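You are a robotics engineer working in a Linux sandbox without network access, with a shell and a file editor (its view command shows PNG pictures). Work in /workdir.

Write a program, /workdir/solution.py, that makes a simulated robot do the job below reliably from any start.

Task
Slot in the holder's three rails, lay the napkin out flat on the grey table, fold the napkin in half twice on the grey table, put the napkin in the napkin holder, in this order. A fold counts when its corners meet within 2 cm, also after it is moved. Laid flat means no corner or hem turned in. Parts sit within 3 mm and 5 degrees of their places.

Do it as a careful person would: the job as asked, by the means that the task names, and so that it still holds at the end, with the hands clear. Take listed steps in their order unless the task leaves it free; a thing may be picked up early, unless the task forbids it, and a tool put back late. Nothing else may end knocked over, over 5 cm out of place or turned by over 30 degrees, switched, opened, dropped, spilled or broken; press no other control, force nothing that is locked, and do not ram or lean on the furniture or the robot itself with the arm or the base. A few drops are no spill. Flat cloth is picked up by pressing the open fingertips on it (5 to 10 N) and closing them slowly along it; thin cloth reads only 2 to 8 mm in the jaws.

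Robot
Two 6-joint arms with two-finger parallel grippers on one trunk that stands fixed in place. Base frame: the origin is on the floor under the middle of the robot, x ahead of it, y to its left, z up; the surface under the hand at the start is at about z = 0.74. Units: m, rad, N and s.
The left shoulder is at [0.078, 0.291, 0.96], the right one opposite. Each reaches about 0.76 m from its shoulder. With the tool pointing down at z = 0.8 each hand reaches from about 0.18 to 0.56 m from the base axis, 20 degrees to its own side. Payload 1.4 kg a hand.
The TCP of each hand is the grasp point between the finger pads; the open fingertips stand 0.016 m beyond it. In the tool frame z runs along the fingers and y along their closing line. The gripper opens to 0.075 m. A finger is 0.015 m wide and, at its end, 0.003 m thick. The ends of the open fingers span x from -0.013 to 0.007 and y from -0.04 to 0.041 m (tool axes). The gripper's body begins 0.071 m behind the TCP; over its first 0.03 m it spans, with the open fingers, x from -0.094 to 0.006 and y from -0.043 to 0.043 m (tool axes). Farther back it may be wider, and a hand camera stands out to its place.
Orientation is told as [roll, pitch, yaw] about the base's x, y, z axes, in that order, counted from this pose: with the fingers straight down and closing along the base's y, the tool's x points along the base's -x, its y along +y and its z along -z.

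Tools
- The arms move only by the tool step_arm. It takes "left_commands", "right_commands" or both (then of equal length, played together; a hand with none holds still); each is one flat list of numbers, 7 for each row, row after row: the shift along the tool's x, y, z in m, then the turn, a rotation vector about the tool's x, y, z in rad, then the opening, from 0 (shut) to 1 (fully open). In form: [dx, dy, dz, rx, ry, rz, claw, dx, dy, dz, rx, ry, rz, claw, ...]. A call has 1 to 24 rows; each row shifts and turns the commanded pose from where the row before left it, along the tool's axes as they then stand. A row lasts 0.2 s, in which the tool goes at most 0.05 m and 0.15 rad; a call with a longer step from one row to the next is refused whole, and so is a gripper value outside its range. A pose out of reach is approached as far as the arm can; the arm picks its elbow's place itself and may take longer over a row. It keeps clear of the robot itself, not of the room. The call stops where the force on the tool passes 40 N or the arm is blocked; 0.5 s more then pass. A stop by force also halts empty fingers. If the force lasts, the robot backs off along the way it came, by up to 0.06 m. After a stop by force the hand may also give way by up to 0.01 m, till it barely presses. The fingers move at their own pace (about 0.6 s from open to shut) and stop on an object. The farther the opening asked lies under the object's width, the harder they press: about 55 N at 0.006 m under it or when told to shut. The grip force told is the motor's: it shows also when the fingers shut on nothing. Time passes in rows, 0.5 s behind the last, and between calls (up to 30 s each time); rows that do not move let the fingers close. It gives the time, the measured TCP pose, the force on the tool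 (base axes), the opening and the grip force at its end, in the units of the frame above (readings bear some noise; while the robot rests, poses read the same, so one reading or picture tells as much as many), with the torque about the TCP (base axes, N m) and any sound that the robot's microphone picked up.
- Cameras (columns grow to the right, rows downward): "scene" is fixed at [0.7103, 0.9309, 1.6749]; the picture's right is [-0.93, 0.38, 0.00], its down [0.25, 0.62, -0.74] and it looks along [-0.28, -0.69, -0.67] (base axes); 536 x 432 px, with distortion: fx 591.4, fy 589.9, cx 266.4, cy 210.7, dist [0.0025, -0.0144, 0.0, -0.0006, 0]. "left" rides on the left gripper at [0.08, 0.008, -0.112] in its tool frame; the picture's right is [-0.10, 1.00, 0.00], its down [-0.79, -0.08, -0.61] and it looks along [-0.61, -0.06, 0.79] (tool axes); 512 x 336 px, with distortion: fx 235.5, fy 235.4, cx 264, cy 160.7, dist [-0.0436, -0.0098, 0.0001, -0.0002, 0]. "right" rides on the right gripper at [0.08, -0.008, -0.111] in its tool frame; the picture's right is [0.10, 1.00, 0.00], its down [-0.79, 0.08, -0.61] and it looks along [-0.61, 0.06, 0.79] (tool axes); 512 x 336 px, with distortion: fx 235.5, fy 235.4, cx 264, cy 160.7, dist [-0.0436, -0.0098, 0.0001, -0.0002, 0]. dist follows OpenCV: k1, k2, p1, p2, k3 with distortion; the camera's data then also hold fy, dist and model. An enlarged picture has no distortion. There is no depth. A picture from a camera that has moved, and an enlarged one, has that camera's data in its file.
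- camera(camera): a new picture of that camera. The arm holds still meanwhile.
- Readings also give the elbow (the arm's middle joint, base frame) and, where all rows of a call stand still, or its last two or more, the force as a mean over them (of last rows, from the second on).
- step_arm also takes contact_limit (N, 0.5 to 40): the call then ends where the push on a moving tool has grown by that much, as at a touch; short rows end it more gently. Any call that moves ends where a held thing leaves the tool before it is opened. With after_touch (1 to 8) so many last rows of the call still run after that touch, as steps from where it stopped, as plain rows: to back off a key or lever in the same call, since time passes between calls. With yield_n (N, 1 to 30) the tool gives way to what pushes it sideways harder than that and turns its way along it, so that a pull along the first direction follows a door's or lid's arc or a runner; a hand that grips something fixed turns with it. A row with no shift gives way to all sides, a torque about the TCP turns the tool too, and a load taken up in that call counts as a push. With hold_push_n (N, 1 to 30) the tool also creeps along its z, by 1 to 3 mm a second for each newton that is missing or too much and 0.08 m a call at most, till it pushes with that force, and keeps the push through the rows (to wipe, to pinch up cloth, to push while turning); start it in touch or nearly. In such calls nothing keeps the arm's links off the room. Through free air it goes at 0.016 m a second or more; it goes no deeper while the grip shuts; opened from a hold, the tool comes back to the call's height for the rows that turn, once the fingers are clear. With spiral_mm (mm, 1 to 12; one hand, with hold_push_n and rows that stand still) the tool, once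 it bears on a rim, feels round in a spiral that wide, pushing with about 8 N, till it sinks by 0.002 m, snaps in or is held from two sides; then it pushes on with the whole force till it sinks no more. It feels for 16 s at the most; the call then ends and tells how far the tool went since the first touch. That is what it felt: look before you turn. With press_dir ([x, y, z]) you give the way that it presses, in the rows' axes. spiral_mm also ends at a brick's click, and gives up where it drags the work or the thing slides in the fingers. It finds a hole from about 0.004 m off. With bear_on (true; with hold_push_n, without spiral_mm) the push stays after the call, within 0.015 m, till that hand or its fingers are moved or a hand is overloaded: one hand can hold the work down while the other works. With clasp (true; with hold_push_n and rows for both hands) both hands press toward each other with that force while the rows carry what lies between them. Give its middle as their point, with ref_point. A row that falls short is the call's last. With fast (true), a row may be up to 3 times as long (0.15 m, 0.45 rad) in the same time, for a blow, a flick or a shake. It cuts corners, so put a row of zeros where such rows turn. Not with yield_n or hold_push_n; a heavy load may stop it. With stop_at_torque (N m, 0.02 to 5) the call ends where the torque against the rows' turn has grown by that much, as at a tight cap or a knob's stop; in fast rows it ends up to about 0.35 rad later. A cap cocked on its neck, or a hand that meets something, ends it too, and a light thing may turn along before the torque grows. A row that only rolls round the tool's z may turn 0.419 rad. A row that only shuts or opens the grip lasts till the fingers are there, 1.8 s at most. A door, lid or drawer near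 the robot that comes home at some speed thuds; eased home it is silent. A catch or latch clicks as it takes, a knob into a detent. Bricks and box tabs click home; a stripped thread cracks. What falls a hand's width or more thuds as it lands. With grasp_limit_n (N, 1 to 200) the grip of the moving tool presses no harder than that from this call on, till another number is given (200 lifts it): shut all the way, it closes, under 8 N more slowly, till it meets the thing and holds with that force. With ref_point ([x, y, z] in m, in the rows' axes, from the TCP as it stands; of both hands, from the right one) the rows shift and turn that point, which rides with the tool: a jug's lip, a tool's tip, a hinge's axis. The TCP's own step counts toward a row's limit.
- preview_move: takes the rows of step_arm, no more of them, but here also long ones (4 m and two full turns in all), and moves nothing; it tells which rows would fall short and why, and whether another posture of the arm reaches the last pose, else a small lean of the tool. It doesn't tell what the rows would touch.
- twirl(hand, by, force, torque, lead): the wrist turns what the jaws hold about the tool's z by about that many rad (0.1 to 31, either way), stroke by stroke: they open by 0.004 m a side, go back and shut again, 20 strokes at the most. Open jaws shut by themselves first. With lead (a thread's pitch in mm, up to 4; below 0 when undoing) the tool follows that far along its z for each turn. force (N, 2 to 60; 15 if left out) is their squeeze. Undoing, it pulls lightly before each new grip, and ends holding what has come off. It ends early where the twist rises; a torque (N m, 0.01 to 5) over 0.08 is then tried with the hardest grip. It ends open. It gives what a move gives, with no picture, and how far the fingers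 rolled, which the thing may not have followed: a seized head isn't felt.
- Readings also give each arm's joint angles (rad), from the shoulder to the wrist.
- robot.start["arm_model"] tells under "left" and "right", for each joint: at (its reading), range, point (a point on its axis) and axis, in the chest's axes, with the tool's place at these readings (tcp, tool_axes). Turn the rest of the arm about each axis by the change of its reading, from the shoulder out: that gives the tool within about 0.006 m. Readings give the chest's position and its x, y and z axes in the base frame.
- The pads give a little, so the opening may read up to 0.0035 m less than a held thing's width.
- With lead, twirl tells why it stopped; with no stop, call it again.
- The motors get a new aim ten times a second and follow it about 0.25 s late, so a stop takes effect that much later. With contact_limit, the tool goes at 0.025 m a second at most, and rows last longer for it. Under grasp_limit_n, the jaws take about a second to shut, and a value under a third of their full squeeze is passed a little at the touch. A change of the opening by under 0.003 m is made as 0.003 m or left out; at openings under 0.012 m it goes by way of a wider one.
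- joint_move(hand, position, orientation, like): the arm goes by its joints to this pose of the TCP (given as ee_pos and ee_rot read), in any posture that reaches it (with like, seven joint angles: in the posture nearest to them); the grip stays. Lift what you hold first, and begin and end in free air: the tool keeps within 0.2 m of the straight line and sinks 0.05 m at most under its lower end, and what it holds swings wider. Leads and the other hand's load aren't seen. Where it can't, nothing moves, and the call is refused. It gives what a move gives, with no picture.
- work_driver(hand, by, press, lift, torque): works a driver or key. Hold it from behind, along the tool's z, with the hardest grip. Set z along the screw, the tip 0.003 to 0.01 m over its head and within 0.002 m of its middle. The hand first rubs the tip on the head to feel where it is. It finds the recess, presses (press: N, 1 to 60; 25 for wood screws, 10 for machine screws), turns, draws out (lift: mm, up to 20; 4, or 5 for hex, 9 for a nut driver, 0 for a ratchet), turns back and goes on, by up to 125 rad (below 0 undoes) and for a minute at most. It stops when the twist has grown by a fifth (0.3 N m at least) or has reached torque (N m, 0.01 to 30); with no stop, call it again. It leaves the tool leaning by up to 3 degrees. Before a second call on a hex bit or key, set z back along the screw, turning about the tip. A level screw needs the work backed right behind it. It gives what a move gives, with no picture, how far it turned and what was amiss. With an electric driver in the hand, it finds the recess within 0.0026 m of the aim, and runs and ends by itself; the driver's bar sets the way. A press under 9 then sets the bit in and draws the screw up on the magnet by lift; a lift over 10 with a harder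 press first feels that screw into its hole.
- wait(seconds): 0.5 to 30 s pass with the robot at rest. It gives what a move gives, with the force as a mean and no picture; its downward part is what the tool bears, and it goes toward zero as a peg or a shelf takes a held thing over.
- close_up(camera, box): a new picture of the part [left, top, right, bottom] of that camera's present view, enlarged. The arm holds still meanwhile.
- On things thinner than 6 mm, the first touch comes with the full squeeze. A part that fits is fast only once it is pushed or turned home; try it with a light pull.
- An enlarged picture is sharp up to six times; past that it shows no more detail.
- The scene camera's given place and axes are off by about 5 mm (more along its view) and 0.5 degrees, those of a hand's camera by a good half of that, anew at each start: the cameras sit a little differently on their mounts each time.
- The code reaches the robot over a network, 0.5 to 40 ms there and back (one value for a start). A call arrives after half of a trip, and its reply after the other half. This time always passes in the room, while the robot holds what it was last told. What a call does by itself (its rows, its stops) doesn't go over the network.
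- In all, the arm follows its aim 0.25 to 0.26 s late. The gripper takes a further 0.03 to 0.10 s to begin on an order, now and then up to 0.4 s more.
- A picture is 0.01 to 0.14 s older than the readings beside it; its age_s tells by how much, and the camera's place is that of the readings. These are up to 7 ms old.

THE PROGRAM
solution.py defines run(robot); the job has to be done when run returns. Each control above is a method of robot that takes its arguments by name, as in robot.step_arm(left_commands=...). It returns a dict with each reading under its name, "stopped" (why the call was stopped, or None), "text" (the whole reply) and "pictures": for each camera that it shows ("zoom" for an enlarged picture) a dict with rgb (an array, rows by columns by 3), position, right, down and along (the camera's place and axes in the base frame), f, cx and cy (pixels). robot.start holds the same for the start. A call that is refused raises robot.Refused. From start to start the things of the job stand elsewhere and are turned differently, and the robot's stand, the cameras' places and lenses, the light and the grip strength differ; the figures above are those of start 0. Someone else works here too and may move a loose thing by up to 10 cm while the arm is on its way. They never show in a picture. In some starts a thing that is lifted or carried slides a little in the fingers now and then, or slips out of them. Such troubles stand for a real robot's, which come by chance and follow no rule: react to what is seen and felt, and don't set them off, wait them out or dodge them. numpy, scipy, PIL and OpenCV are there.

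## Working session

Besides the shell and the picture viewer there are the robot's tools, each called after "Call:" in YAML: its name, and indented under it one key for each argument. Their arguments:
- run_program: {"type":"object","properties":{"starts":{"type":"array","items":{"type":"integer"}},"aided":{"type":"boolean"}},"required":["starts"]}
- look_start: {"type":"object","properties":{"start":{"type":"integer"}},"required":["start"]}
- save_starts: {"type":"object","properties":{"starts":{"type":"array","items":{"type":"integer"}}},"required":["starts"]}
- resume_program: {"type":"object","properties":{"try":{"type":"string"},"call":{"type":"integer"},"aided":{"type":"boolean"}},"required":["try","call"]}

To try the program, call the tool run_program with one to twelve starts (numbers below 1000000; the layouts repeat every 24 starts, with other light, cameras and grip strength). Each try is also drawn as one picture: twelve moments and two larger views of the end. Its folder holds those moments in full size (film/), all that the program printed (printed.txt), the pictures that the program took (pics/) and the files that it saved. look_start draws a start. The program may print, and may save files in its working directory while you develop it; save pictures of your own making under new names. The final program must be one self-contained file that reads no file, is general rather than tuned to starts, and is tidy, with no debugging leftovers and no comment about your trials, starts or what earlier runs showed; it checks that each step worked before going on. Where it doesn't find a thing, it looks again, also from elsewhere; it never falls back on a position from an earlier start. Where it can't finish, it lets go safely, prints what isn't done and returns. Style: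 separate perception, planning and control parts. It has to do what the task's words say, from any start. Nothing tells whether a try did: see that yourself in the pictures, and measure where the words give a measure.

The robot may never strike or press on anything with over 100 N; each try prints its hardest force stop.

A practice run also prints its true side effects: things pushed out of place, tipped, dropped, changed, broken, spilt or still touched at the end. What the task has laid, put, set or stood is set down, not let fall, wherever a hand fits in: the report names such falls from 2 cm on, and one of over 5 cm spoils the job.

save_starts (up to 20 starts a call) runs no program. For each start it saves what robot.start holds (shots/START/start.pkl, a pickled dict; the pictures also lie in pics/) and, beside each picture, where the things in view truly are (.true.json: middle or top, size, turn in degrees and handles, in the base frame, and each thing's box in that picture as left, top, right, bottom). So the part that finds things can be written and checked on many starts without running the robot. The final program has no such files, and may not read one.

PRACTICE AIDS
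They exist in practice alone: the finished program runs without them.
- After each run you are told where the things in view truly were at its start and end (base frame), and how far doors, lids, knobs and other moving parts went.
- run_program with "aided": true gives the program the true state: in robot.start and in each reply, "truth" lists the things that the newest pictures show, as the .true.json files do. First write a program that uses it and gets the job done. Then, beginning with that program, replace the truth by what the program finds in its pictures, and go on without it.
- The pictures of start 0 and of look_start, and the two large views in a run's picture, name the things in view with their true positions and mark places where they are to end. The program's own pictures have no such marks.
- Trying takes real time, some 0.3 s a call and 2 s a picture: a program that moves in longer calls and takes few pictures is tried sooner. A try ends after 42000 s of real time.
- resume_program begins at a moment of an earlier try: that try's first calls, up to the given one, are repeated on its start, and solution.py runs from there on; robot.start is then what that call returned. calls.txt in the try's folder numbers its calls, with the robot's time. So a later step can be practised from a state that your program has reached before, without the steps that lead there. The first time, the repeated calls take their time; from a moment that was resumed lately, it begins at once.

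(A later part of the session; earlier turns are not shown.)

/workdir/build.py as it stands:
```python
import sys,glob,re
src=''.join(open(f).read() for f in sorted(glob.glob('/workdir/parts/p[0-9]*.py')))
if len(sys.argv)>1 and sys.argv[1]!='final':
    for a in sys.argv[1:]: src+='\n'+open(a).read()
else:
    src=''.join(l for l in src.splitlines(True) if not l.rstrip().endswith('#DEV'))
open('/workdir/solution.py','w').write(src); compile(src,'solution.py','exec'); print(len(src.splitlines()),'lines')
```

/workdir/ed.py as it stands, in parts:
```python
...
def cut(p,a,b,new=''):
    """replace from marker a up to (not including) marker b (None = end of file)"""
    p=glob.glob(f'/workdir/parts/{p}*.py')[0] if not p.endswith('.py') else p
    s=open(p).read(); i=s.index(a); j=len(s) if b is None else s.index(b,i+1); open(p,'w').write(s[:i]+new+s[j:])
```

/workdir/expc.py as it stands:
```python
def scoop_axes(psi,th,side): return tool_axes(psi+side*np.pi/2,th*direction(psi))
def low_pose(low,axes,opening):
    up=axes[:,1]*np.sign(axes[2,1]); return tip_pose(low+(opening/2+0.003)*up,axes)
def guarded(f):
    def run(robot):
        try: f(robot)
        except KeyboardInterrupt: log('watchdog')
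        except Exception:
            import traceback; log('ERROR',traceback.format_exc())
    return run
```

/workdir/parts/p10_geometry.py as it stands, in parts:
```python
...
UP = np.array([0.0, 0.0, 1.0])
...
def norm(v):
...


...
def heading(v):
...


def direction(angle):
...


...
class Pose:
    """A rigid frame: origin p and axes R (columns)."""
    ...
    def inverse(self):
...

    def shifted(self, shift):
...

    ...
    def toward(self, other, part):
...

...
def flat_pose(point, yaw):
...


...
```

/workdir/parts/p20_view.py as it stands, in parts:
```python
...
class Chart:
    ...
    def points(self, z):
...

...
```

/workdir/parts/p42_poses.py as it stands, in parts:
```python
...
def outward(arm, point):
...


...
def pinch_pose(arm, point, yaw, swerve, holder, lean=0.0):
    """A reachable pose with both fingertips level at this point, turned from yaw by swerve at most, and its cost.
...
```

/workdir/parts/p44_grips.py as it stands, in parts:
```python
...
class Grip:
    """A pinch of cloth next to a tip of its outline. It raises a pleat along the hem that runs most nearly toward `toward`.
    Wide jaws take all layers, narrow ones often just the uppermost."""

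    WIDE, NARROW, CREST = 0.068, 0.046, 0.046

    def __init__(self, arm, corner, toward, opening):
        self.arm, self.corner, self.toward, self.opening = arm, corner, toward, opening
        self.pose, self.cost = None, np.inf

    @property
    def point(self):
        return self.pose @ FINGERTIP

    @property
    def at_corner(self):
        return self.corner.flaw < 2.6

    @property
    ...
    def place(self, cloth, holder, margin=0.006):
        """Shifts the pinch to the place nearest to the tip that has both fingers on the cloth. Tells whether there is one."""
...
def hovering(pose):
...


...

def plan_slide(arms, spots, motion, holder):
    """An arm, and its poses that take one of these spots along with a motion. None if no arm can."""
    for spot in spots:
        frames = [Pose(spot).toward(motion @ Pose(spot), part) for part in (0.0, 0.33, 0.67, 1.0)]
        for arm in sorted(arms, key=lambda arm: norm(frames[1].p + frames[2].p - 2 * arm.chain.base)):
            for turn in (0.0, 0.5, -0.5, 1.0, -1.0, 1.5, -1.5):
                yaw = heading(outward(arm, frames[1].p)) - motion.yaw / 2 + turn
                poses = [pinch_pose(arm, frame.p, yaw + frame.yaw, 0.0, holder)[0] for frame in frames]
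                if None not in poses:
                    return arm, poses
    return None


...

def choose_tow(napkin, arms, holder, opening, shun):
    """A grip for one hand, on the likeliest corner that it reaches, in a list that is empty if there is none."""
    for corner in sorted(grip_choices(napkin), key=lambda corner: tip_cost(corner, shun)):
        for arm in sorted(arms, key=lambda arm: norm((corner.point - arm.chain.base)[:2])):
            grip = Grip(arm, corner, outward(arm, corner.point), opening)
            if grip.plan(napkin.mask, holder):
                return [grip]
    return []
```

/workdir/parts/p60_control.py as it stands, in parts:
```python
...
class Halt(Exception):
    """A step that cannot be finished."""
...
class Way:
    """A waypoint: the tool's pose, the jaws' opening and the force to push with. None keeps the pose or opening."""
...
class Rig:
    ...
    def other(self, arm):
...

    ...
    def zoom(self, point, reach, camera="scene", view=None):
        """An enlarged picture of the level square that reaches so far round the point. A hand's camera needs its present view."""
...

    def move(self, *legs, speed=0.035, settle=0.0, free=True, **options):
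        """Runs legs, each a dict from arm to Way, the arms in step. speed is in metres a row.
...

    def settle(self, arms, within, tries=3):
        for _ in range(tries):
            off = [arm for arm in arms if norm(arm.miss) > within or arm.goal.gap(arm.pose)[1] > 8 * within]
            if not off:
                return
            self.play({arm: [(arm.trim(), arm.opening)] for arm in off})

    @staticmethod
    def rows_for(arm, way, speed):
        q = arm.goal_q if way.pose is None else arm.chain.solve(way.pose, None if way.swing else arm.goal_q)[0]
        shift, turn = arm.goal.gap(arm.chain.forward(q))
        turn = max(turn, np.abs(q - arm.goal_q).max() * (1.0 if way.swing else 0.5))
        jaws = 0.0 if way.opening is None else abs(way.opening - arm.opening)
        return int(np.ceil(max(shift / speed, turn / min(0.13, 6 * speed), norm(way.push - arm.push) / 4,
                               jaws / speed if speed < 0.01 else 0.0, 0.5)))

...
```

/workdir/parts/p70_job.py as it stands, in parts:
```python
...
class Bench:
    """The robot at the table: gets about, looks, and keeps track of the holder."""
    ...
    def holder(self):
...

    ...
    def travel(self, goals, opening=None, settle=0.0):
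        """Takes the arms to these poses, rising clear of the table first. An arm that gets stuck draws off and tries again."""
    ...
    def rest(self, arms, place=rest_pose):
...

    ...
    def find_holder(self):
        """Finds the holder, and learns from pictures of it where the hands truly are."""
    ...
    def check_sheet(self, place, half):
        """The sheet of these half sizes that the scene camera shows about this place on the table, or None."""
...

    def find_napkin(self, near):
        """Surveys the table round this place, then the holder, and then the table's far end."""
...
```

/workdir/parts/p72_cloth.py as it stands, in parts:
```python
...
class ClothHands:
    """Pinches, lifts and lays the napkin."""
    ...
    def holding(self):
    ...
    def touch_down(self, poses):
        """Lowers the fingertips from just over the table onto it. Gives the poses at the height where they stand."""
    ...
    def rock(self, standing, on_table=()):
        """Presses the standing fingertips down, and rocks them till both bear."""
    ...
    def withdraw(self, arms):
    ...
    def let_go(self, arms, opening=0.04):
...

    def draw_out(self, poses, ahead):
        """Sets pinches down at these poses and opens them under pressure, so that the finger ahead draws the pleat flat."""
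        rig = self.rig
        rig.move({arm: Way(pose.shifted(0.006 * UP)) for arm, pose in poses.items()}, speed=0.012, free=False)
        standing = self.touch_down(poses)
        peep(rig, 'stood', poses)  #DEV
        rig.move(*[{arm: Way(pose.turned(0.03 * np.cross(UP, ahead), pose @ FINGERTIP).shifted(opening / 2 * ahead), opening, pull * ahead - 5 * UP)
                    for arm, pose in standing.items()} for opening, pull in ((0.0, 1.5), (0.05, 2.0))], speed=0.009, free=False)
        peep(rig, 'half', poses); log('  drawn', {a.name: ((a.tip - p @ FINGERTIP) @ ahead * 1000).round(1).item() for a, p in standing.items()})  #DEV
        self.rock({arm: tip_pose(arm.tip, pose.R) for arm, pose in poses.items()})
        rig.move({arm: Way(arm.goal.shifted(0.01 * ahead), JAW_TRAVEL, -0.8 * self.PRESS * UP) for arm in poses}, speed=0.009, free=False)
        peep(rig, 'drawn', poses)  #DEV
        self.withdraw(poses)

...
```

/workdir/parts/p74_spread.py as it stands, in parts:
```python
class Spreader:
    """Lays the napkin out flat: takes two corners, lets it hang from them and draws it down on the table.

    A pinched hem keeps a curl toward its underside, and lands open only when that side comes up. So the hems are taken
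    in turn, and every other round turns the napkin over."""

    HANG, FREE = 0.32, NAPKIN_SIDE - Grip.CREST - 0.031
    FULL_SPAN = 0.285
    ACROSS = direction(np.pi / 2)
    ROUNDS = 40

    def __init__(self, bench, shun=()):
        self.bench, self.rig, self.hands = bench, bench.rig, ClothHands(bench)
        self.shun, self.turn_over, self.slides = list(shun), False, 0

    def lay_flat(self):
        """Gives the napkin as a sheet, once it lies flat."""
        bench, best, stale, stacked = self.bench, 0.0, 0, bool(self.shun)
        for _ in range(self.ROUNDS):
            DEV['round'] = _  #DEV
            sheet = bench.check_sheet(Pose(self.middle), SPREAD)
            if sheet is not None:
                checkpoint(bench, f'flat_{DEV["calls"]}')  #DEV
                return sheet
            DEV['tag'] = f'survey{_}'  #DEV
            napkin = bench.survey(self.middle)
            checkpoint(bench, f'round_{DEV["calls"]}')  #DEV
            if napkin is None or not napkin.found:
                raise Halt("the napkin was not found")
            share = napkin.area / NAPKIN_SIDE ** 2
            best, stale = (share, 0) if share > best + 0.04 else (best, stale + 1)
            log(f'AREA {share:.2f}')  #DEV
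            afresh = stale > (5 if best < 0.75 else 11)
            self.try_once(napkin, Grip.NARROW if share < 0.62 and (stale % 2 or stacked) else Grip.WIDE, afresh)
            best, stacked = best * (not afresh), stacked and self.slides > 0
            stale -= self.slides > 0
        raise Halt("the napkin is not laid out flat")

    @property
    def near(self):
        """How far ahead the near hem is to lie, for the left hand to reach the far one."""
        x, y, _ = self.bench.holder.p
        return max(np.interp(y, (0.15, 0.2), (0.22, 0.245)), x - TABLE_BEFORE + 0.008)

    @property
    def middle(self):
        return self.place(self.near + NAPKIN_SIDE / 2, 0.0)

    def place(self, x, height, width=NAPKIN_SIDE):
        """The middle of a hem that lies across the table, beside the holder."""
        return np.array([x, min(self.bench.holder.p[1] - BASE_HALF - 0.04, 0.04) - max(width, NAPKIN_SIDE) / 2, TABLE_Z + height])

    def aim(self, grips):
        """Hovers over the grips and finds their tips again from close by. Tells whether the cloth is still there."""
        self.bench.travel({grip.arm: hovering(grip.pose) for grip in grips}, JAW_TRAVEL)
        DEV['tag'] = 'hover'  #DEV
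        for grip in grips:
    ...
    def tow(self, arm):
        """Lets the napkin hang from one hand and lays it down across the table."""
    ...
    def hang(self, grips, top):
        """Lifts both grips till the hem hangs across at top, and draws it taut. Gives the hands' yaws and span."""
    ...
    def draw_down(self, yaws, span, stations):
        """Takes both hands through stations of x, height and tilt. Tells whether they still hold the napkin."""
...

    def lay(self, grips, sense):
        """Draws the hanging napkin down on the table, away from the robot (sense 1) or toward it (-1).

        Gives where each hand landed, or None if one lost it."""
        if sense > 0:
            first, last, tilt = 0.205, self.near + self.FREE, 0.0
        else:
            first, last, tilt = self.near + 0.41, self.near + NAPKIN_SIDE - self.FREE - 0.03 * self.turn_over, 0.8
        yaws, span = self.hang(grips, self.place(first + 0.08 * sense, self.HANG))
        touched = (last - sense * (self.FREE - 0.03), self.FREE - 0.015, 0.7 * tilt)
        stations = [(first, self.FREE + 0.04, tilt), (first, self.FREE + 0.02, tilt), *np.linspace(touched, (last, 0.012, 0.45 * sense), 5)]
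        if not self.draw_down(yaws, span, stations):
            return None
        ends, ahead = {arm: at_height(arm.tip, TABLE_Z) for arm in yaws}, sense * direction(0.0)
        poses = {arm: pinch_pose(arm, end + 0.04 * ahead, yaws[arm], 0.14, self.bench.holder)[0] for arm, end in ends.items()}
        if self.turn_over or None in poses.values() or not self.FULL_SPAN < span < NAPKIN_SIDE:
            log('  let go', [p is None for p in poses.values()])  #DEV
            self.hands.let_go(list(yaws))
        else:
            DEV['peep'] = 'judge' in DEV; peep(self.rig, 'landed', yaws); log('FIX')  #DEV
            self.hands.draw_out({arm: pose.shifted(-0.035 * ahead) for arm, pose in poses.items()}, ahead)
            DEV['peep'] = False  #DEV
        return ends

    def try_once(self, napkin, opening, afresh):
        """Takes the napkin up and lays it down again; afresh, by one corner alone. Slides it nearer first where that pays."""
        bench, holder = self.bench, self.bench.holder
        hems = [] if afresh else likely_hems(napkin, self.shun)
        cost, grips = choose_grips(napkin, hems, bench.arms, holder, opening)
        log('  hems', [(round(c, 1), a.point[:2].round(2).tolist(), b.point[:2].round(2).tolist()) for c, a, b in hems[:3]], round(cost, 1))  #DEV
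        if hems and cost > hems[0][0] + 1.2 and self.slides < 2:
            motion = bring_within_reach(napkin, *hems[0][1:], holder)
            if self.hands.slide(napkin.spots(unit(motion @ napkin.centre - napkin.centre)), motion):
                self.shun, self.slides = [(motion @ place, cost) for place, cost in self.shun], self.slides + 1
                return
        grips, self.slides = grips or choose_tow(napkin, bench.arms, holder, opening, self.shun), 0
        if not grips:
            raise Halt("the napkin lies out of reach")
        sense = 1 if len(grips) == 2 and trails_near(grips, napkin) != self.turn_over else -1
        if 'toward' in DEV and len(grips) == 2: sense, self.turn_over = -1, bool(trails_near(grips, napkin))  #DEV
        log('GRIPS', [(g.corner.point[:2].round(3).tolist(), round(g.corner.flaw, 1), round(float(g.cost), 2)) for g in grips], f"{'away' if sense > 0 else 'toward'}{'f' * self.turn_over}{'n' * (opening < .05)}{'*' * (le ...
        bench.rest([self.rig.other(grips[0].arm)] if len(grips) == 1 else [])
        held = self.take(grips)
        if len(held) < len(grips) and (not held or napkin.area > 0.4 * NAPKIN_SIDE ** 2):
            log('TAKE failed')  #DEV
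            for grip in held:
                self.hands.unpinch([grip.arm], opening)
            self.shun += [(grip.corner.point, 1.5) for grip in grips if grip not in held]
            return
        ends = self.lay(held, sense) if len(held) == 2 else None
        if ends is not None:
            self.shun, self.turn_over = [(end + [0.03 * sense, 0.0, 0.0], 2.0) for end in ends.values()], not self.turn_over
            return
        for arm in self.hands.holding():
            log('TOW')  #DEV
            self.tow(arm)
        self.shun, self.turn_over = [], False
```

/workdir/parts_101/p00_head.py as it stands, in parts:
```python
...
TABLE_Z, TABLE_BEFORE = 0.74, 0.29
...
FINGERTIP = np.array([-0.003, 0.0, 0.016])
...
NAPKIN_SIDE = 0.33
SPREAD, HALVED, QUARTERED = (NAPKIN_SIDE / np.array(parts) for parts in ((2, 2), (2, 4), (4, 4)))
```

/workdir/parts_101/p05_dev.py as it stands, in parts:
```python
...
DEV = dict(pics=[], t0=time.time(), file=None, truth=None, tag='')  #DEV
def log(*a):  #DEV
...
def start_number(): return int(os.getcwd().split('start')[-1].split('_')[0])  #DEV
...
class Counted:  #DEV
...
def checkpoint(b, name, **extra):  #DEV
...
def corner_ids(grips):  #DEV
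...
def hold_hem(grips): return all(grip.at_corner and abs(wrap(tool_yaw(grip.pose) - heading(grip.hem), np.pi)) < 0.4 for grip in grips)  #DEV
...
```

```bash
cd /workdir && cp -r parts parts_102 && cat ed.py && cat > e.py <<'EOF'
from ed import *
cut('p44','def plan_slide','def choose_tow','''def stroke(arm, spot, motion, yaws, holder):
    """The arm's poses that take a spot on the table along with a motion, from the first of these yaws that it can. Or None."""
    frames = [Pose(spot).toward(motion @ Pose(spot), part) for part in (0.0, 0.33, 0.67, 1.0)]
    for yaw in yaws:
        poses = [pinch_pose(arm, frame.p, yaw + frame.yaw, 0.0, holder)[0] for frame in frames]
        if None not in poses:
            return poses
    return None


def plan_slide(arms, spots, motion, holder):
    """One arm's stroke that takes one of these spots along with a motion. None if no arm can."""
    for spot in spots:
        middle = (2 * spot + motion @ spot) / 3
        for arm in sorted(arms, key=lambda arm: norm(spot + motion @ spot - 2 * arm.chain.base)):
            yaws = heading(outward(arm, middle)) - motion.yaw / 2 + np.array([0.0, 0.5, -0.5, 1.0, -1.0, 1.5, -1.5])
            poses = stroke(arm, spot, motion, yaws, holder)
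            if poses:
                return {arm: poses}
    return None


class Comb:
    """Strokes of both hands that push a spread napkin's near hem over the table's edge, and pull it back by the far one.

    ends has, for each hand, the near and the far end of the cloth in its lane."""

    INSET = 0.045

    def __init__(self, arms, napkin, holder):
        self.holder, self.edge = holder, holder.p[0] - TABLE_BEFORE
        x, y, _ = napkin.points.T
        self.ends = {}
        for arm in arms:
            lane = napkin.centre[1] + 0.095 * arm.side
            tracks = [x[np.abs(y - lane - finger) < 0.004] for finger in (-0.03, 0.03)]
            if min(map(len, tracks)) > 0:
                ends = max(map(min, tracks)), min(map(max, tracks))
                self.ends[arm] = np.array([[end, lane, TABLE_Z] for end in ends])
        self.nears, self.fars = np.array([ends[:, 0] for ends in self.ends.values()]).reshape(-1, 2).T
        self.spread = len(self.ends) == 2 and (self.fars - self.nears).min() > 0.19

    def both(self, spots, motion):
        strokes = {arm: stroke(arm, spot, motion, -arm.side * np.array([0.0, 0.3, 0.6]), self.holder) for arm, spot in spots.items()}
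        return strokes if all(strokes.values()) else None

    def push_and_pull(self, middle):
        """Both strokes, or None if the arms can't make them."""
        tuck = NAPKIN_SIDE - (self.fars - self.nears).min()
        way = min(self.nears.max() + np.clip(tuck + 0.035, 0.085, 0.125), self.fars.min() - 0.125) - self.edge
        spots = {arm: np.array([max(self.edge + 0.018, 0.2) + way, *ends[0, 1:]]) for arm, ends in self.ends.items()}
        strokes = [self.both(spots, Pose([-way, 0.0, 0.0])), self.pull(middle, way)]
        log('COMB', (self.nears * 1000).round(), (self.fars * 1000).round(), f'edge {self.edge:.3f} way {way:.3f}', [bool(s) for s in strokes])  #DEV
        return strokes if all(strokes) else None

    def pull(self, middle, pushed=0.0):
        """The stroke that squares the far hem, and draws the napkin as near to this middle as the arms can. Or None."""
        spots = {arm: ends[1] - [pushed + self.INSET, 0.0, 0.0] for arm, ends in self.ends.items()}
        left, right = spots.values()
        line = flat_pose((left + right) / 2, np.clip(heading(left - right) - np.pi / 2, -0.2, 0.2))
        for short in (-0.02, 0.0, 0.02, 0.04):
            strokes = self.both(spots, Pose(middle + [NAPKIN_SIDE / 2 - self.INSET - short, 0.0, 0.0]) @ line.inverse())
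            if strokes:
                log('PULL', short, round(line.yaw, 2))  #DEV
                return strokes
        return None


''')
cut('p72','    def draw_out','    @staticmethod','''    def bear_on(self, poses):
        self.rig.move({arm: Way(pose.shifted(0.015 * UP)) for arm, pose in poses.items()}, speed=0.025, settle=0.003)
        self.rock(self.touch_down(poses))

    def press_along(self, *strokes):
        """Presses the open fingertips on the cloth, and takes it along through strokes, each a list of poses for each arm.

        The hands go from one stroke to the next in turn, so that one of them always holds the cloth down."""
        for number, paths in enumerate(strokes):
            firsts = {arm: poses[0] for arm, poses in paths.items()}
            if number == 0:
                self.bench.travel({arm: hovering(pose) for arm, pose in firsts.items()}, 0.06)
                self.bear_on(firsts)
            else:
                for arm, pose in firsts.items():
                    self.rig.move({arm: Way(arm.goal.shifted(0.025 * UP))}, {arm: Way(pose.shifted(0.03 * UP))}, speed=0.025, free=False)
                    self.bear_on({arm: pose})
            slips = {arm: arm.tip - pose @ FINGERTIP for arm, pose in firsts.items()}
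            self.rig.move(*[{arm: Way(pose.shifted(slips[arm]), push=-6.0 * UP) for arm, pose in zip(paths, poses)}
                            for poses in list(zip(*paths.values()))[1:]], speed=0.012, free=False)
            if len(paths) > 1: zoom(self.rig, 'z-comb', [.37, -.13, .74], .25)  #DEV
            if len(strokes) > 1 and number == 0 and 'release' in DEV: self.withdraw(paths); self.rig.robot.wait(seconds=2); zoom(self.rig, 'z-comb-free', [.37, -.13, .74], .25)  #DEV
        self.withdraw(strokes[-1])

    def slide(self, spots, motion):
        """Slides the cloth by a motion, with one hand on one of these spots. Tells whether a hand could."""
        paths = plan_slide(self.bench.arms, spots, motion, self.bench.holder)
        log('SLIDE', paths and [(a.name, (p[0] @ FINGERTIP).round(3), (p[-1] @ FINGERTIP).round(3), round(motion.yaw, 2)) for a, p in paths.items()])  #DEV
        if paths:
            self.bench.rest([arm for arm in self.bench.arms if arm not in paths])
            self.press_along(paths)
        return bool(paths)

''')
cut('p74','    """Lays the napkin out flat','    @property','''    """Lays the napkin out flat: takes two corners, lets it hang from them and draws it down on the table.

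    The pinched hem lands turned in. It is slid over the table's edge, where it falls open, and drawn back."""

    HANG, FREE = 0.32, NAPKIN_SIDE - Grip.CREST - 0.031
    ACROSS = direction(np.pi / 2)
    ROUNDS = 60

    def __init__(self, bench):
        self.bench, self.rig, self.hands = bench, bench.rig, ClothHands(bench)
        self.shun, self.slides, self.combs = [], 0, 0

    def lay_flat(self, anew=False):
        """Gives the napkin as a sheet, once it lies flat; anew, it is taken up first in any case."""
        bench, best, stale = self.bench, 0.0, 0
        self.shun, self.combs = [], 2
        for number in range(self.ROUNDS):
            sheet = None if anew and number == 0 else bench.check_sheet(Pose(self.middle), SPREAD)
            if sheet is not None:
                checkpoint(bench, f'flat_{DEV["calls"]}'); log('FLAT')  #DEV
                return sheet
            DEV['tag'] = f'survey{number}'  #DEV
            napkin = bench.find_napkin(self.middle)
            checkpoint(bench, f'round_{DEV["calls"]}')  #DEV
            share = napkin.area / NAPKIN_SIDE ** 2
            log(f'AREA {share:.2f}')  #DEV
            if self.comb(napkin):
                continue
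            best, stale = (share, 0) if share > best + 0.04 else (best, stale + 1)
            afresh = stale > (5 if best < 0.75 else 7)
            self.try_once(napkin, Grip.NARROW if share < 0.62 and stale % 2 else Grip.WIDE, afresh)
            best, stale = best * (not afresh), stale - (self.slides > 0)
        raise Halt("the napkin is not laid out flat")

    def comb(self, napkin):
        """Opens the hem of a napkin that was just laid, or draws in what then still hangs over the edge. Tells whether it did."""
        comb, strokes = Comb(self.bench.arms, napkin, self.bench.holder), None
        if comb.spread and self.combs == 0:
            strokes = comb.push_and_pull(self.middle)
        elif comb.spread and self.combs == 1 and comb.nears.min() < comb.edge + 0.005:
            strokes = [comb.pull(self.middle)]
        self.combs += 1
        if not strokes or not all(strokes):
            return False
        self.hands.press_along(*strokes)
        return True

''')
cut('p74','    def lay(self','    def try_once','''    def lay(self, grips):
        """Draws the hanging napkin down on the table, toward the robot. Tells whether both hands kept it."""
        first, last, tilt = self.near + 0.41, self.near + Grip.CREST, 0.8
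        yaws, span = self.hang(grips, self.place(first - 0.08, self.HANG))
        touched = (last + self.FREE - 0.03, self.FREE - 0.015, 0.7 * tilt)
        stations = [(first, self.FREE + 0.04, tilt), (first, self.FREE + 0.02, tilt), *np.linspace(touched, (last, 0.012, -0.45), 5)]
        if not self.draw_down(yaws, span, stations):
            return False
        self.hands.let_go(list(yaws))
        return True

''')
cut('p74','        sense = 1 if','        bench.rest([self.rig.other(grips','''        log('GRIPS', [(g.corner.point[:2].round(3).tolist(), round(g.corner.flaw, 1), round(float(g.cost), 2)) for g in grips], f"toward{'f' * bool(len(grips) == 2 and np.cross(grips[1].point - grips[0].point, napkin.centre - grips[0].point)[2] < 0)}{'n' * (opening < .05)}{'*' * (len(grips) == 2 and hold_hem(grips))}:{corner_ids(grips)}")  #DEV
''')
cut('p74','        ends = self.lay(held',None,'''        self.shun, self.combs = [], 0
        if len(held) < 2 or not self.lay(held):
            for arm in self.hands.holding():
                log('TOW')  #DEV
                self.tow(arm)
''')
EOF
python e.py && cat st.py && cat > exp_comb.py <<'EOF'
@guarded
def run(robot):
    DEV['limit']=900; DEV['truth']=robot.start.get('truth'); b=Bench(Counted(robot)); k=start_number()
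    if k in (122,): DEV['release']=1
    b.find_holder(); s=Spreader(b)
    for i in range(12): s.lay_flat(i>0)
EOF
python build.py expc.py exp_comb.py && cat mock.py | head -50
```

```text
import glob
def sub(p,a,b,n=1):
    p=glob.glob(f'/workdir/parts/{p}*.py')[0] if not p.endswith('.py') else p
    s=open(p).read(); assert s.count(a)>=1,(p,a); assert n==0 or s.count(a)==n,(p,a,s.count(a)); open(p,'w').write(s.replace(a,b))
def cut(p,a,b,new=''):
    """replace from marker a up to (not including) marker b (None = end of file)"""
    p=glob.glob(f'/workdir/parts/{p}*.py')[0] if not p.endswith('.py') else p
    s=open(p).read(); i=s.index(a); j=len(s) if b is None else s.index(b,i+1); open(p,'w').write(s[:i]+new+s[j:])
import sys,glob,re
for d in sorted(glob.glob('runs/'+sys.argv[1])):
    out=[]; real=''
    for l in open(d+'/log.txt'):
        if l.startswith('    t='): real=l.split()[1][5:]
        elif l.startswith('NAPKIN check'): out.append(' >'+re.search(r'open (\S+)',l)[1][1:]+' |')
        elif l.startswith('NAPKIN z-let'): out.append(' let'+re.search(r'open (\S+)',l)[1][1:])
        elif l.startswith('GRIPS'): out.append(' '+l.split()[-1].replace('away','A').replace('toward','T'))
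        elif l.startswith(('TOW','SHORT','TAKE','FIX','SLIDE','COMB')): out.append(' '+l.split()[0])
        elif l.startswith(('FOLD1','FOLD2','PUT','DONE','HALT','FOLD no','ERROR','watchdog')): out.append(' '+re.sub(r'\.? +',' ',l.strip())[:50])
        elif 'TEXT' in l and 'left the tool' not in l:
            w=' !'+('body' if 'body' in l else 'other' if 'other arm' in l else 'blocked' if 'blocked' in l else 'force' if 'force' in l else 'sound' if 'sound' in l or 'thud' in l else 'joint')
            if out[-1:]!=[w]: out.append(w)
    print(d.split('start')[-1]+':',''.join(out),f'[{real}]')
2842 lines
from lib import *
class Mock:
    class Refused(Exception): pass
    def __init__(s,k):
        s.start,_=shot(k); s.arms={h:Arm(h,s.start) for h in HANDS}; s.q={h:a.motors for h,a in s.arms.items()}; s.cmd={h:a.pose for h,a in s.arms.items()}; s.w={h:.075 for h in HANDS}; s.t=0; s.poly=None; s.mingap=1; s.minstand=1
    def reply(s):
        r=dict(s.start); r.update(time_s=s.t,stopped=None,text='')
        for h in HANDS: r[h+'_joint angles']=np.insert(s.q[h],2,0).tolist(); r[h+'_gripper_width']=max(s.w[h],.0025); r[h+'_gripper_force']=50.*(s.w[h]==0)
        return r
    def step_arm(s,left_commands=None,right_commands=None,**kw):
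        rows={h:np.reshape(c,(-1,7)) for h,c in zip(HANDS,(left_commands,right_commands)) if c is not None}
        for i in range(len(next(iter(rows.values())))):
            for h,R in rows.items():
                r=R[i]; assert norm(r[:3])<=.05 and norm(r[3:6])<=.15 and 0<=r[6]<=1,r
                s.cmd[h]=s.cmd[h]@Pose(r[:3],rot(r[3:6])); q=s.arms[h].told.solve(s.cmd[h],s.q[h])[0]
                s.q[h]=q-np.clip(q-s.q[h],Arm.BEHIND,Arm.AHEAD); s.w[h]=r[6]*.075
            s.t+=.2; s.mingap=min(s.mingap,arms_apart({s.arms[h]:s.q[h] for h in HANDS})); s.minstand=min([s.minstand]+[s.arms[h].told.off_stand(s.q[h]) for h in HANDS])
        s.t+=.5; return s.reply()
    def draw(s,pic):
        v=View(pic,np.zeros(3)); im=np.full(pic['rgb'].shape,150,np.uint8)
        if s.poly is not None:
            P=np.vstack([np.linspace(a,b,20) for a,b in zip(s.poly,np.roll(s.poly,-1,0))]); cv2.fillPoly(im,[(v.project(P)*16).astype(np.int32)],(150,70,130),cv2.LINE_AA,4)
        pic['rgb']=im; return pic
    def camera(s,camera):
        pic=dict(s.start['pictures'][camera])
        if camera in HANDS:
            c=s.arms[camera].told.forward(s.q[camera])@s.arms[camera].told_mount; pic.update(position=c.p,right=c.R[:,0],down=c.R[:,1],along=c.R[:,2])
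        return dict(pictures={camera:s.draw(pic)})
    def close_up(s,camera,box):
        pic=s.camera(camera)['pictures'][camera]; H,W=pic['rgb'].shape[:2]; l,t,r,b=box; assert 0<=l<r<=W and 0<=t<b<=H,box
        z=min(W/(r-l),H/(b-t)); pic.update(f=pic['f']*z,fy=pic['f']*z,cx=(pic['cx']-(l+r)/2)*z+W/2,cy=(pic['cy']-(t+b)/2)*z+H/2,dist=np.zeros(5))
        return dict(pictures={'zoom':s.draw(pic)})
def bench(k,H):
    m=Mock(k); b=Bench(Counted(m)); b.calibration=Calibration(b.arms,flat_pose([*H,TABLE_Z],0)); b.rig.grey={c:np.array([0,0,5.06]) for c in b.rig.grey}
    import lib
    lib.record=lambda *a:None; lib.trace=lambda *a:None; lib.checkpoint=lambda *a,**k:None
    b.look_at_holder=lambda *a:None; b.calibration.add_touch=lambda *a:None
    return m,b
def rect(frame,half): return np.array([frame@[u*half[0],v*half[1],0] for u,v in((-1,-1),(1,-1),(1,1),(-1,1))])
if __name__=='__main__':
  for H in ((.54,.255),(.49,.105),(.44,.155)):
    m,b=bench(0,H); sp=Spreader(b); m.poly=rect(flat_pose(sp.place(.39,0),0),SPREAD); b.rest(b.arms)
    do=sp.flatten
    def do2(e,p): m.poly=rect(flat_pose(sp.place(list(e.values())[0][0]-.145*p[0],0),0),SPREAD); do(e,p)
    sp.flatten=do2
    for x in (.555,.225):
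        n=b.survey(sp.place(.435,0)); print(sp.try_once(n,[(sp.place(x,0)+[0,s*.165,0],5) for s in (-1,1)],False),m.t,m.mingap,m.minstand)
    sp.try_once(n,[],True); m.poly=rect(flat_pose(sp.place(.44,0),0),SPREAD)
    sheet=sp.lay_flat(); f=Folder(b); lay=f.lay; halves=[HALVED[::-1],QUARTERED,QUARTERED]
    def lay2(arms,crease,*a,**k): lay(arms,crease,*a,**k); m.poly=rect(crease@Pose([.082,0,0]),halves.pop(0))
```

Call:
run_program:
  starts: [102,103,106,111,118,122]
  aided: true

```text
start 102: the program ran to its end; ended at 527 s after 338 calls; force stops 0; side effects: none; picture: runs/103_start102/film.png
truly, at the start (base frame, m): rhinestone rail middle [0.229, 0.191, 0.752], turned 97.0 degrees; rhinestone rail middle [0.286, 0.133, 0.752], turned -93.0 degrees; rhinestone rail middle [0.339, 0.021, 0.752], turned -90.0 degrees; napkin middle [0.435, -0.24, 0.757], its own corners [[0.47, -0.215, 0.741], [0.519, -0.275, 0.741], [0.443, -0.365, 0.741], [0.34, -0.149, 0.742]], 32% lying open; grey table top [0.545, -0.17, 0.74], turned -90.0 degrees; napkin holder top [0.49, 0.105, 0.748], turned -90.0 degrees; napkin holder middle [0.49, 0.105, 0.766], turned -90.0 degrees; little drawer middle [0.294, 0.355, 0.755], turned -90.0 degrees; little drawer middle [0.449, 0.315, 0.755], turned -90.0 degrees
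truly, at the end (base frame, m): rhinestone rail middle [0.229, 0.191, 0.752], turned 97.0 degrees; rhinestone rail middle [0.286, 0.133, 0.752], turned -93.0 degrees; rhinestone rail middle [0.347, 0.023, 0.752], turned -85.0 degrees; napkin middle [0.355, -0.225, 0.743], its own corners [[0.5, -0.054, 0.742], [0.461, -0.341, 0.742], [0.275, -0.389, 0.747], [0.278, -0.064, 0.743]], 77% lying open; grey table top [0.545, -0.17, 0.74], turned -90.0 degrees; napkin holder top [0.49, 0.105, 0.748], turned -90.0 degrees; little drawer middle [0.294, 0.48, 0.755], turned -90.0 degrees; little drawer middle [0.294, 0.355, 0.755], turned -90.0 degrees; little drawer middle [0.449, 0.315, 0.755], turned -90.0 degrees; red tape gun middle [0.399, -0.676, 0.769], turned 10.0 degrees; chest leaflet middle [0.694, 0.48, 0.873], turned -90.0 degrees; napkin holder middle [0.49, 0.105, 0.766], turned -90.0 degrees

start 103: the program ran to its end; ended at 488 s after 312 calls; force stops 0; side effects: napkin is still touched; picture: runs/103_start103/film.png
truly, at the start (base frame, m): rhinestone rail middle [0.203, 0.166, 0.752], turned -91.0 degrees; rhinestone rail middle [0.236, 0.188, 0.752], turned -92.0 degrees; rhinestone rail middle [0.274, 0.16, 0.752], turned -93.0 degrees; napkin middle [0.356, -0.144, 0.757], its own corners [[0.411, -0.12, 0.741], [0.461, -0.184, 0.754], [0.333, -0.251, 0.746], [0.279, -0.039, 0.741]], 34% lying open; grey table top [0.495, -0.07, 0.74], turned -90.0 degrees; napkin holder top [0.44, 0.205, 0.748], turned -90.0 degrees; napkin holder middle [0.44, 0.205, 0.766], turned -90.0 degrees; little drawer middle [0.399, 0.415, 0.755], turned -90.0 degrees; little drawer middle [0.244, 0.455, 0.755], turned -90.0 degrees
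truly, at the end (base frame, m): rhinestone rail middle [0.203, 0.166, 0.752], turned -91.0 degrees; rhinestone rail middle [0.236, 0.188, 0.752], turned -92.0 degrees; rhinestone rail middle [0.274, 0.16, 0.752], turned -93.0 degrees; napkin middle [0.195, -0.116, 0.739], its own corners [[0.285, 0.059, 0.749], [0.31, -0.264, 0.755], [0.209, -0.28, 0.741], [0.136, 0.035, 0.709]], 51% lying open; grey table top [0.495, -0.07, 0.74], turned -90.0 degrees; napkin holder top [0.44, 0.205, 0.748], turned -90.0 degrees; napkin holder middle [0.44, 0.205, 0.766], turned -90.0 degrees; red tape gun middle [0.349, -0.576, 0.769], turned 10.0 degrees
truly, parts that move: brown carton left bottom flap turns from 90 (shut) to 0 (open) degrees: 0 at the start, 0 to 0 on the way, 0 at the end; brown carton left wall turns from 90 (shut) to 0 (open) degrees: 2 at the start, 2 to 2 on the way, 2 at the end; brown carton left top flap turns from 90 (shut) to 0 (open) degrees: 0 at the start, 0 to 0 on the way, 0 at the end; brown carton front bottom flap turns from 90 (shut) to 0 (open) degrees: 0 at the start, 0 to 0 on the way, 0 at the end; brown carton front top flap turns from 90 (shut) to 0 (open) degrees: 0 at the start, 0 to 0 on the way, 0 at the end

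start 106: the program ran to its end; ended at 492 s after 307 calls; force stops 0; side effects: napkin is still touched; picture: runs/103_start106/film.png
truly, at the start (base frame, m): rhinestone rail middle [0.191, 0.121, 0.752], turned -86.0 degrees; rhinestone rail middle [0.231, 0.157, 0.752], turned -89.0 degrees; rhinestone rail middle [0.271, 0.047, 0.752], turned -91.0 degrees; napkin middle [0.432, -0.236, 0.757], its own corners [[0.458, -0.188, 0.741], [0.526, -0.21, 0.751], [0.45, -0.307, 0.751], [0.31, -0.251, 0.741]], 33% lying open; grey table top [0.495, -0.12, 0.74], turned -90.0 degrees; napkin holder top [0.44, 0.155, 0.748], turned -90.0 degrees; napkin holder middle [0.44, 0.155, 0.766], turned -90.0 degrees; little drawer middle [0.399, 0.365, 0.755], turned -90.0 degrees; little drawer middle [0.244, 0.405, 0.755], turned -90.0 degrees
truly, at the end (base frame, m): rhinestone rail middle [0.187, 0.122, 0.752], turned -89.0 degrees; rhinestone rail middle [0.22, 0.159, 0.752], turned -97.0 degrees; rhinestone rail middle [0.225, 0.05, 0.746], turned -118.0 degrees; napkin middle [0.425, -0.198, 0.744], its own corners [[0.27, -0.344, 0.741], [0.339, -0.03, 0.741], [0.601, -0.064, 0.741], [0.542, -0.373, 0.741]], 79% lying open; grey table top [0.495, -0.12, 0.74], turned -90.0 degrees; napkin holder top [0.44, 0.155, 0.748], turned -90.0 degrees; napkin holder middle [0.44, 0.155, 0.766], turned -90.0 degrees; red tape gun middle [0.349, -0.626, 0.769], turned 10.0 degrees; little drawer middle [0.399, 0.365, 0.755], turned -90.0 degrees; little drawer middle [0.244, 0.405, 0.755], turned -90.0 degrees
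truly, parts that move: brown carton left bottom flap turns from 90 (shut) to 0 (open) degrees: 0 at the start, 0 to 0 on the way, 0 at the end; brown carton left wall turns from 90 (shut) to 0 (open) degrees: 2 at the start, 2 to 2 on the way, 2 at the end

start 111: the program ran to its end; ended at 585 s after 358 calls; force stops 0; side effects: napkin is still touched; picture: runs/103_start111/film.png
truly, at the start (base frame, m): rhinestone rail middle [0.294, 0.213, 0.752], turned 87.0 degrees; rhinestone rail middle [0.337, 0.145, 0.752], turned -87.0 degrees; rhinestone rail middle [0.392, 0.243, 0.752], turned -90.0 degrees; napkin middle [0.465, -0.202, 0.759], its own corners [[0.488, -0.161, 0.741], [0.555, -0.208, 0.741], [0.455, -0.322, 0.741], [0.35, -0.16, 0.741]], 30% lying open; grey table top [0.595, -0.12, 0.74], turned -90.0 degrees; napkin holder top [0.54, 0.155, 0.748], turned -90.0 degrees; napkin holder middle [0.54, 0.155, 0.766], turned -90.0 degrees; little drawer middle [0.344, 0.405, 0.755], turned -90.0 degrees; little drawer middle [0.499, 0.365, 0.755], turned -90.0 degrees
truly, at the end (base frame, m): rhinestone rail middle [0.294, 0.213, 0.752], turned 87.0 degrees; rhinestone rail middle [0.337, 0.145, 0.752], turned -87.0 degrees; rhinestone rail middle [0.392, 0.243, 0.752], turned -90.0 degrees; napkin middle [0.578, -0.188, 0.955], its own corners [[0.596, -0.022, 1.045], [0.596, -0.337, 1.048], [0.603, -0.36, 0.815], [0.556, -0.043, 0.791]], 11% lying open; grey table top [0.595, -0.12, 0.74], turned -90.0 degrees; napkin holder top [0.54, 0.155, 0.748], turned -90.0 degrees; napkin holder middle [0.54, 0.155, 0.766], turned -90.0 degrees; red tape gun middle [0.449, -0.626, 0.769], turned 10.0 degrees

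start 118: the program ran to its end; ended at 472 s after 292 calls; force stops 0; side effects: napkin is still touched; picture: runs/103_start118/film.png
truly, at the start (base frame, m): rhinestone rail middle [0.232, 0.258, 0.752], turned -93.0 degrees; rhinestone rail middle [0.279, 0.201, 0.752], turned -90.0 degrees; rhinestone rail middle [0.326, 0.16, 0.752], turned 98.0 degrees; napkin middle [0.462, -0.172, 0.758], its own corners [[0.507, -0.142, 0.741], [0.479, -0.206, 0.78], [0.496, -0.281, 0.741], [0.364, -0.087, 0.742]], 31% lying open; grey table top [0.545, -0.07, 0.74], turned -90.0 degrees; napkin holder top [0.49, 0.205, 0.748], turned -90.0 degrees; napkin holder middle [0.49, 0.205, 0.766], turned -90.0 degrees; little drawer middle [0.449, 0.415, 0.755], turned -90.0 degrees; little drawer middle [0.294, 0.455, 0.755], turned -90.0 degrees; little drawer middle [0.294, 0.58, 0.755], turned -90.0 degrees; chest top middle [0.455, 0.558, 0.755], turned -90.0 degrees
truly, at the end (base frame, m): rhinestone rail middle [0.232, 0.258, 0.752], turned -93.0 degrees; rhinestone rail middle [0.279, 0.201, 0.752], turned -90.0 degrees; rhinestone rail middle [0.326, 0.16, 0.752], turned 98.0 degrees; napkin middle [0.46, -0.128, 0.741], its own corners [[0.614, 0.039, 0.746], [0.623, -0.29, 0.747], [0.295, -0.297, 0.742], [0.294, 0.036, 0.741]], 98% lying open; grey table top [0.545, -0.07, 0.74], turned -90.0 degrees; napkin holder top [0.49, 0.205, 0.748], turned -90.0 degrees; napkin holder middle [0.49, 0.205, 0.766], turned -90.0 degrees; red tape gun middle [0.399, -0.576, 0.769], turned 10.0 degrees
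truly, parts that move: brown carton left wall turns from 90 (shut) to 0 (open) degrees: 2 at the start, 2 to 2 on the way, 2 at the end; brown carton left top flap turns from 90 (shut) to 0 (open) degrees: 0 at the start, 0 to 0 on the way, 0 at the end; brown carton left bottom flap turns from 90 (shut) to 0 (open) degrees: 0 at the start, 0 to 0 on the way, 0 at the end; brown carton front bottom flap turns from 90 (shut) to 0 (open) degrees: 0 at the start, 0 to 0 on the way, 0 at the end

start 122: the program ran to its end; ended at 578 s after 350 calls; force stops 0; side effects: napkin is still touched; picture: runs/103_start122/film.png
truly, at the start (base frame, m): rhinestone rail middle [0.293, 0.263, 0.752], turned -86.0 degrees; rhinestone rail middle [0.34, 0.225, 0.752], turned -86.0 degrees; rhinestone rail middle [0.379, 0.228, 0.752], turned -91.0 degrees; napkin middle [0.462, -0.142, 0.756], its own corners [[0.494, -0.1, 0.741], [0.538, -0.131, 0.757], [0.489, -0.286, 0.741], [0.357, -0.078, 0.741]], 32% lying open; grey table top [0.595, -0.07, 0.74], turned -90.0 degrees; napkin holder top [0.54, 0.205, 0.748], turned -90.0 degrees; napkin holder middle [0.54, 0.205, 0.766], turned -90.0 degrees; little drawer middle [0.499, 0.415, 0.755], turned -90.0 degrees; little drawer middle [0.344, 0.455, 0.755], turned -90.0 degrees; little drawer middle [0.344, 0.58, 0.755], turned -90.0 degrees; chest top middle [0.505, 0.558, 0.755], turned -90.0 degrees
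truly, at the end (base frame, m): rhinestone rail middle [0.293, 0.263, 0.752], turned -86.0 degrees; rhinestone rail middle [0.34, 0.225, 0.752], turned -86.0 degrees; rhinestone rail middle [0.379, 0.228, 0.752], turned -91.0 degrees; napkin middle [0.44, -0.123, 0.759], its own corners [[0.353, 0.032, 0.792], [0.353, -0.281, 0.793], [0.596, -0.28, 0.743], [0.565, 0.054, 0.741]], 71% lying open; grey table top [0.595, -0.07, 0.74], turned -90.0 degrees; napkin holder top [0.54, 0.205, 0.748], turned -90.0 degrees; napkin holder middle [0.54, 0.205, 0.766], turned -90.0 degrees; red tape gun middle [0.449, -0.576, 0.769], turned 10.0 degrees; little drawer middle [0.499, 0.415, 0.755], turned -90.0 degrees; little drawer middle [0.344, 0.455, 0.755], turned -90.0 degrees
truly, parts that move: brown carton left wall turns from 90 (shut) to 0 (open) degrees: 2 at the start, 2 to 2 on the way, 2 at the end; brown carton left bottom flap turns from 90 (shut) to 0 (open) degrees: 0 at the start, 0 to 0 on the way, 0 at the end; brown carton front bottom flap turns from 90 (shut) to 0 (open) degrees: 0 at the start, 0 to 0 on the way, 0 at the end; brown carton left top flap turns from 90 (shut) to 0 (open) degrees: 0 at the start, 0 to 0 on the way, 0 at the end
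```

```bash
cd /workdir && sed -i "s/'SLIDE','COMB'))/'SLIDE','COMB','FLAT'))/" st.py && python st.py '103_start*'
```

```text
102:  >.32 | T*:32 >.74 | COMB >.0 | FLAT Tf*:01 >.82 | T:ab >.62 | COMB >.98 | Tf*:32 >.79 | SLIDE >.8 | T:3c >.63 | Tf*:01 >.73 | SLIDE >.73 | Tf*:32 >.77 | watchdog [899]
103:  >.34 | T*:3c >.54 | Tf*:a1 >.61 | T*:ab >.49 | Tfn*:d2 >.67 | COMB !body >.98 | FLAT Tf*:01 >.73 | COMB !body >.57 | SLIDE >.58 | Tfn*:32 >.78 | COMB watchdog [900]
106:  >.33 | SLIDE >.37 | SLIDE >.4 | T:13 >.42 | Tfn:23 >.76 | COMB !body >.97 | FLAT T*:23 >.83 | T:2d >.62 | COMB >.83 | Tf*:10 >.69 | COMB !body >.86 | T*:10 watchdog [898]
111:  >.3 | T*:3c >.81 | COMB >.98 | FLAT T*:32 >.84 | COMB >.0 | FLAT T*:32 >.85 | COMB >.0 | FLAT Tf*:01 >.78 | COMB >.0 | FLAT Tf*:32 >.76 | COMB >.0 | FLAT Tf*:01 watchdog [896]
118:  >.31 | Tf*:32 >.51 | T:32 >.34 | Tfn:-c >.41 | Tf*:01 >.49 | Tfn*:32 >.6 | Tf*:32 >.73 | COMB !body >.99 | FLAT T*:32 >.88 | COMB !body watchdog [899]
122:  >.32 | T*:32 >.83 | COMB >.99 | Tf*:01 >.83 | COMB >.0 | FLAT T*:01 >.86 | COMB >.0 | FLAT T*:01 >.88 | COMB >.0 | FLAT T*:01 >.87 | COMB >.98 | FLAT T*:01 watchdog [895]
```

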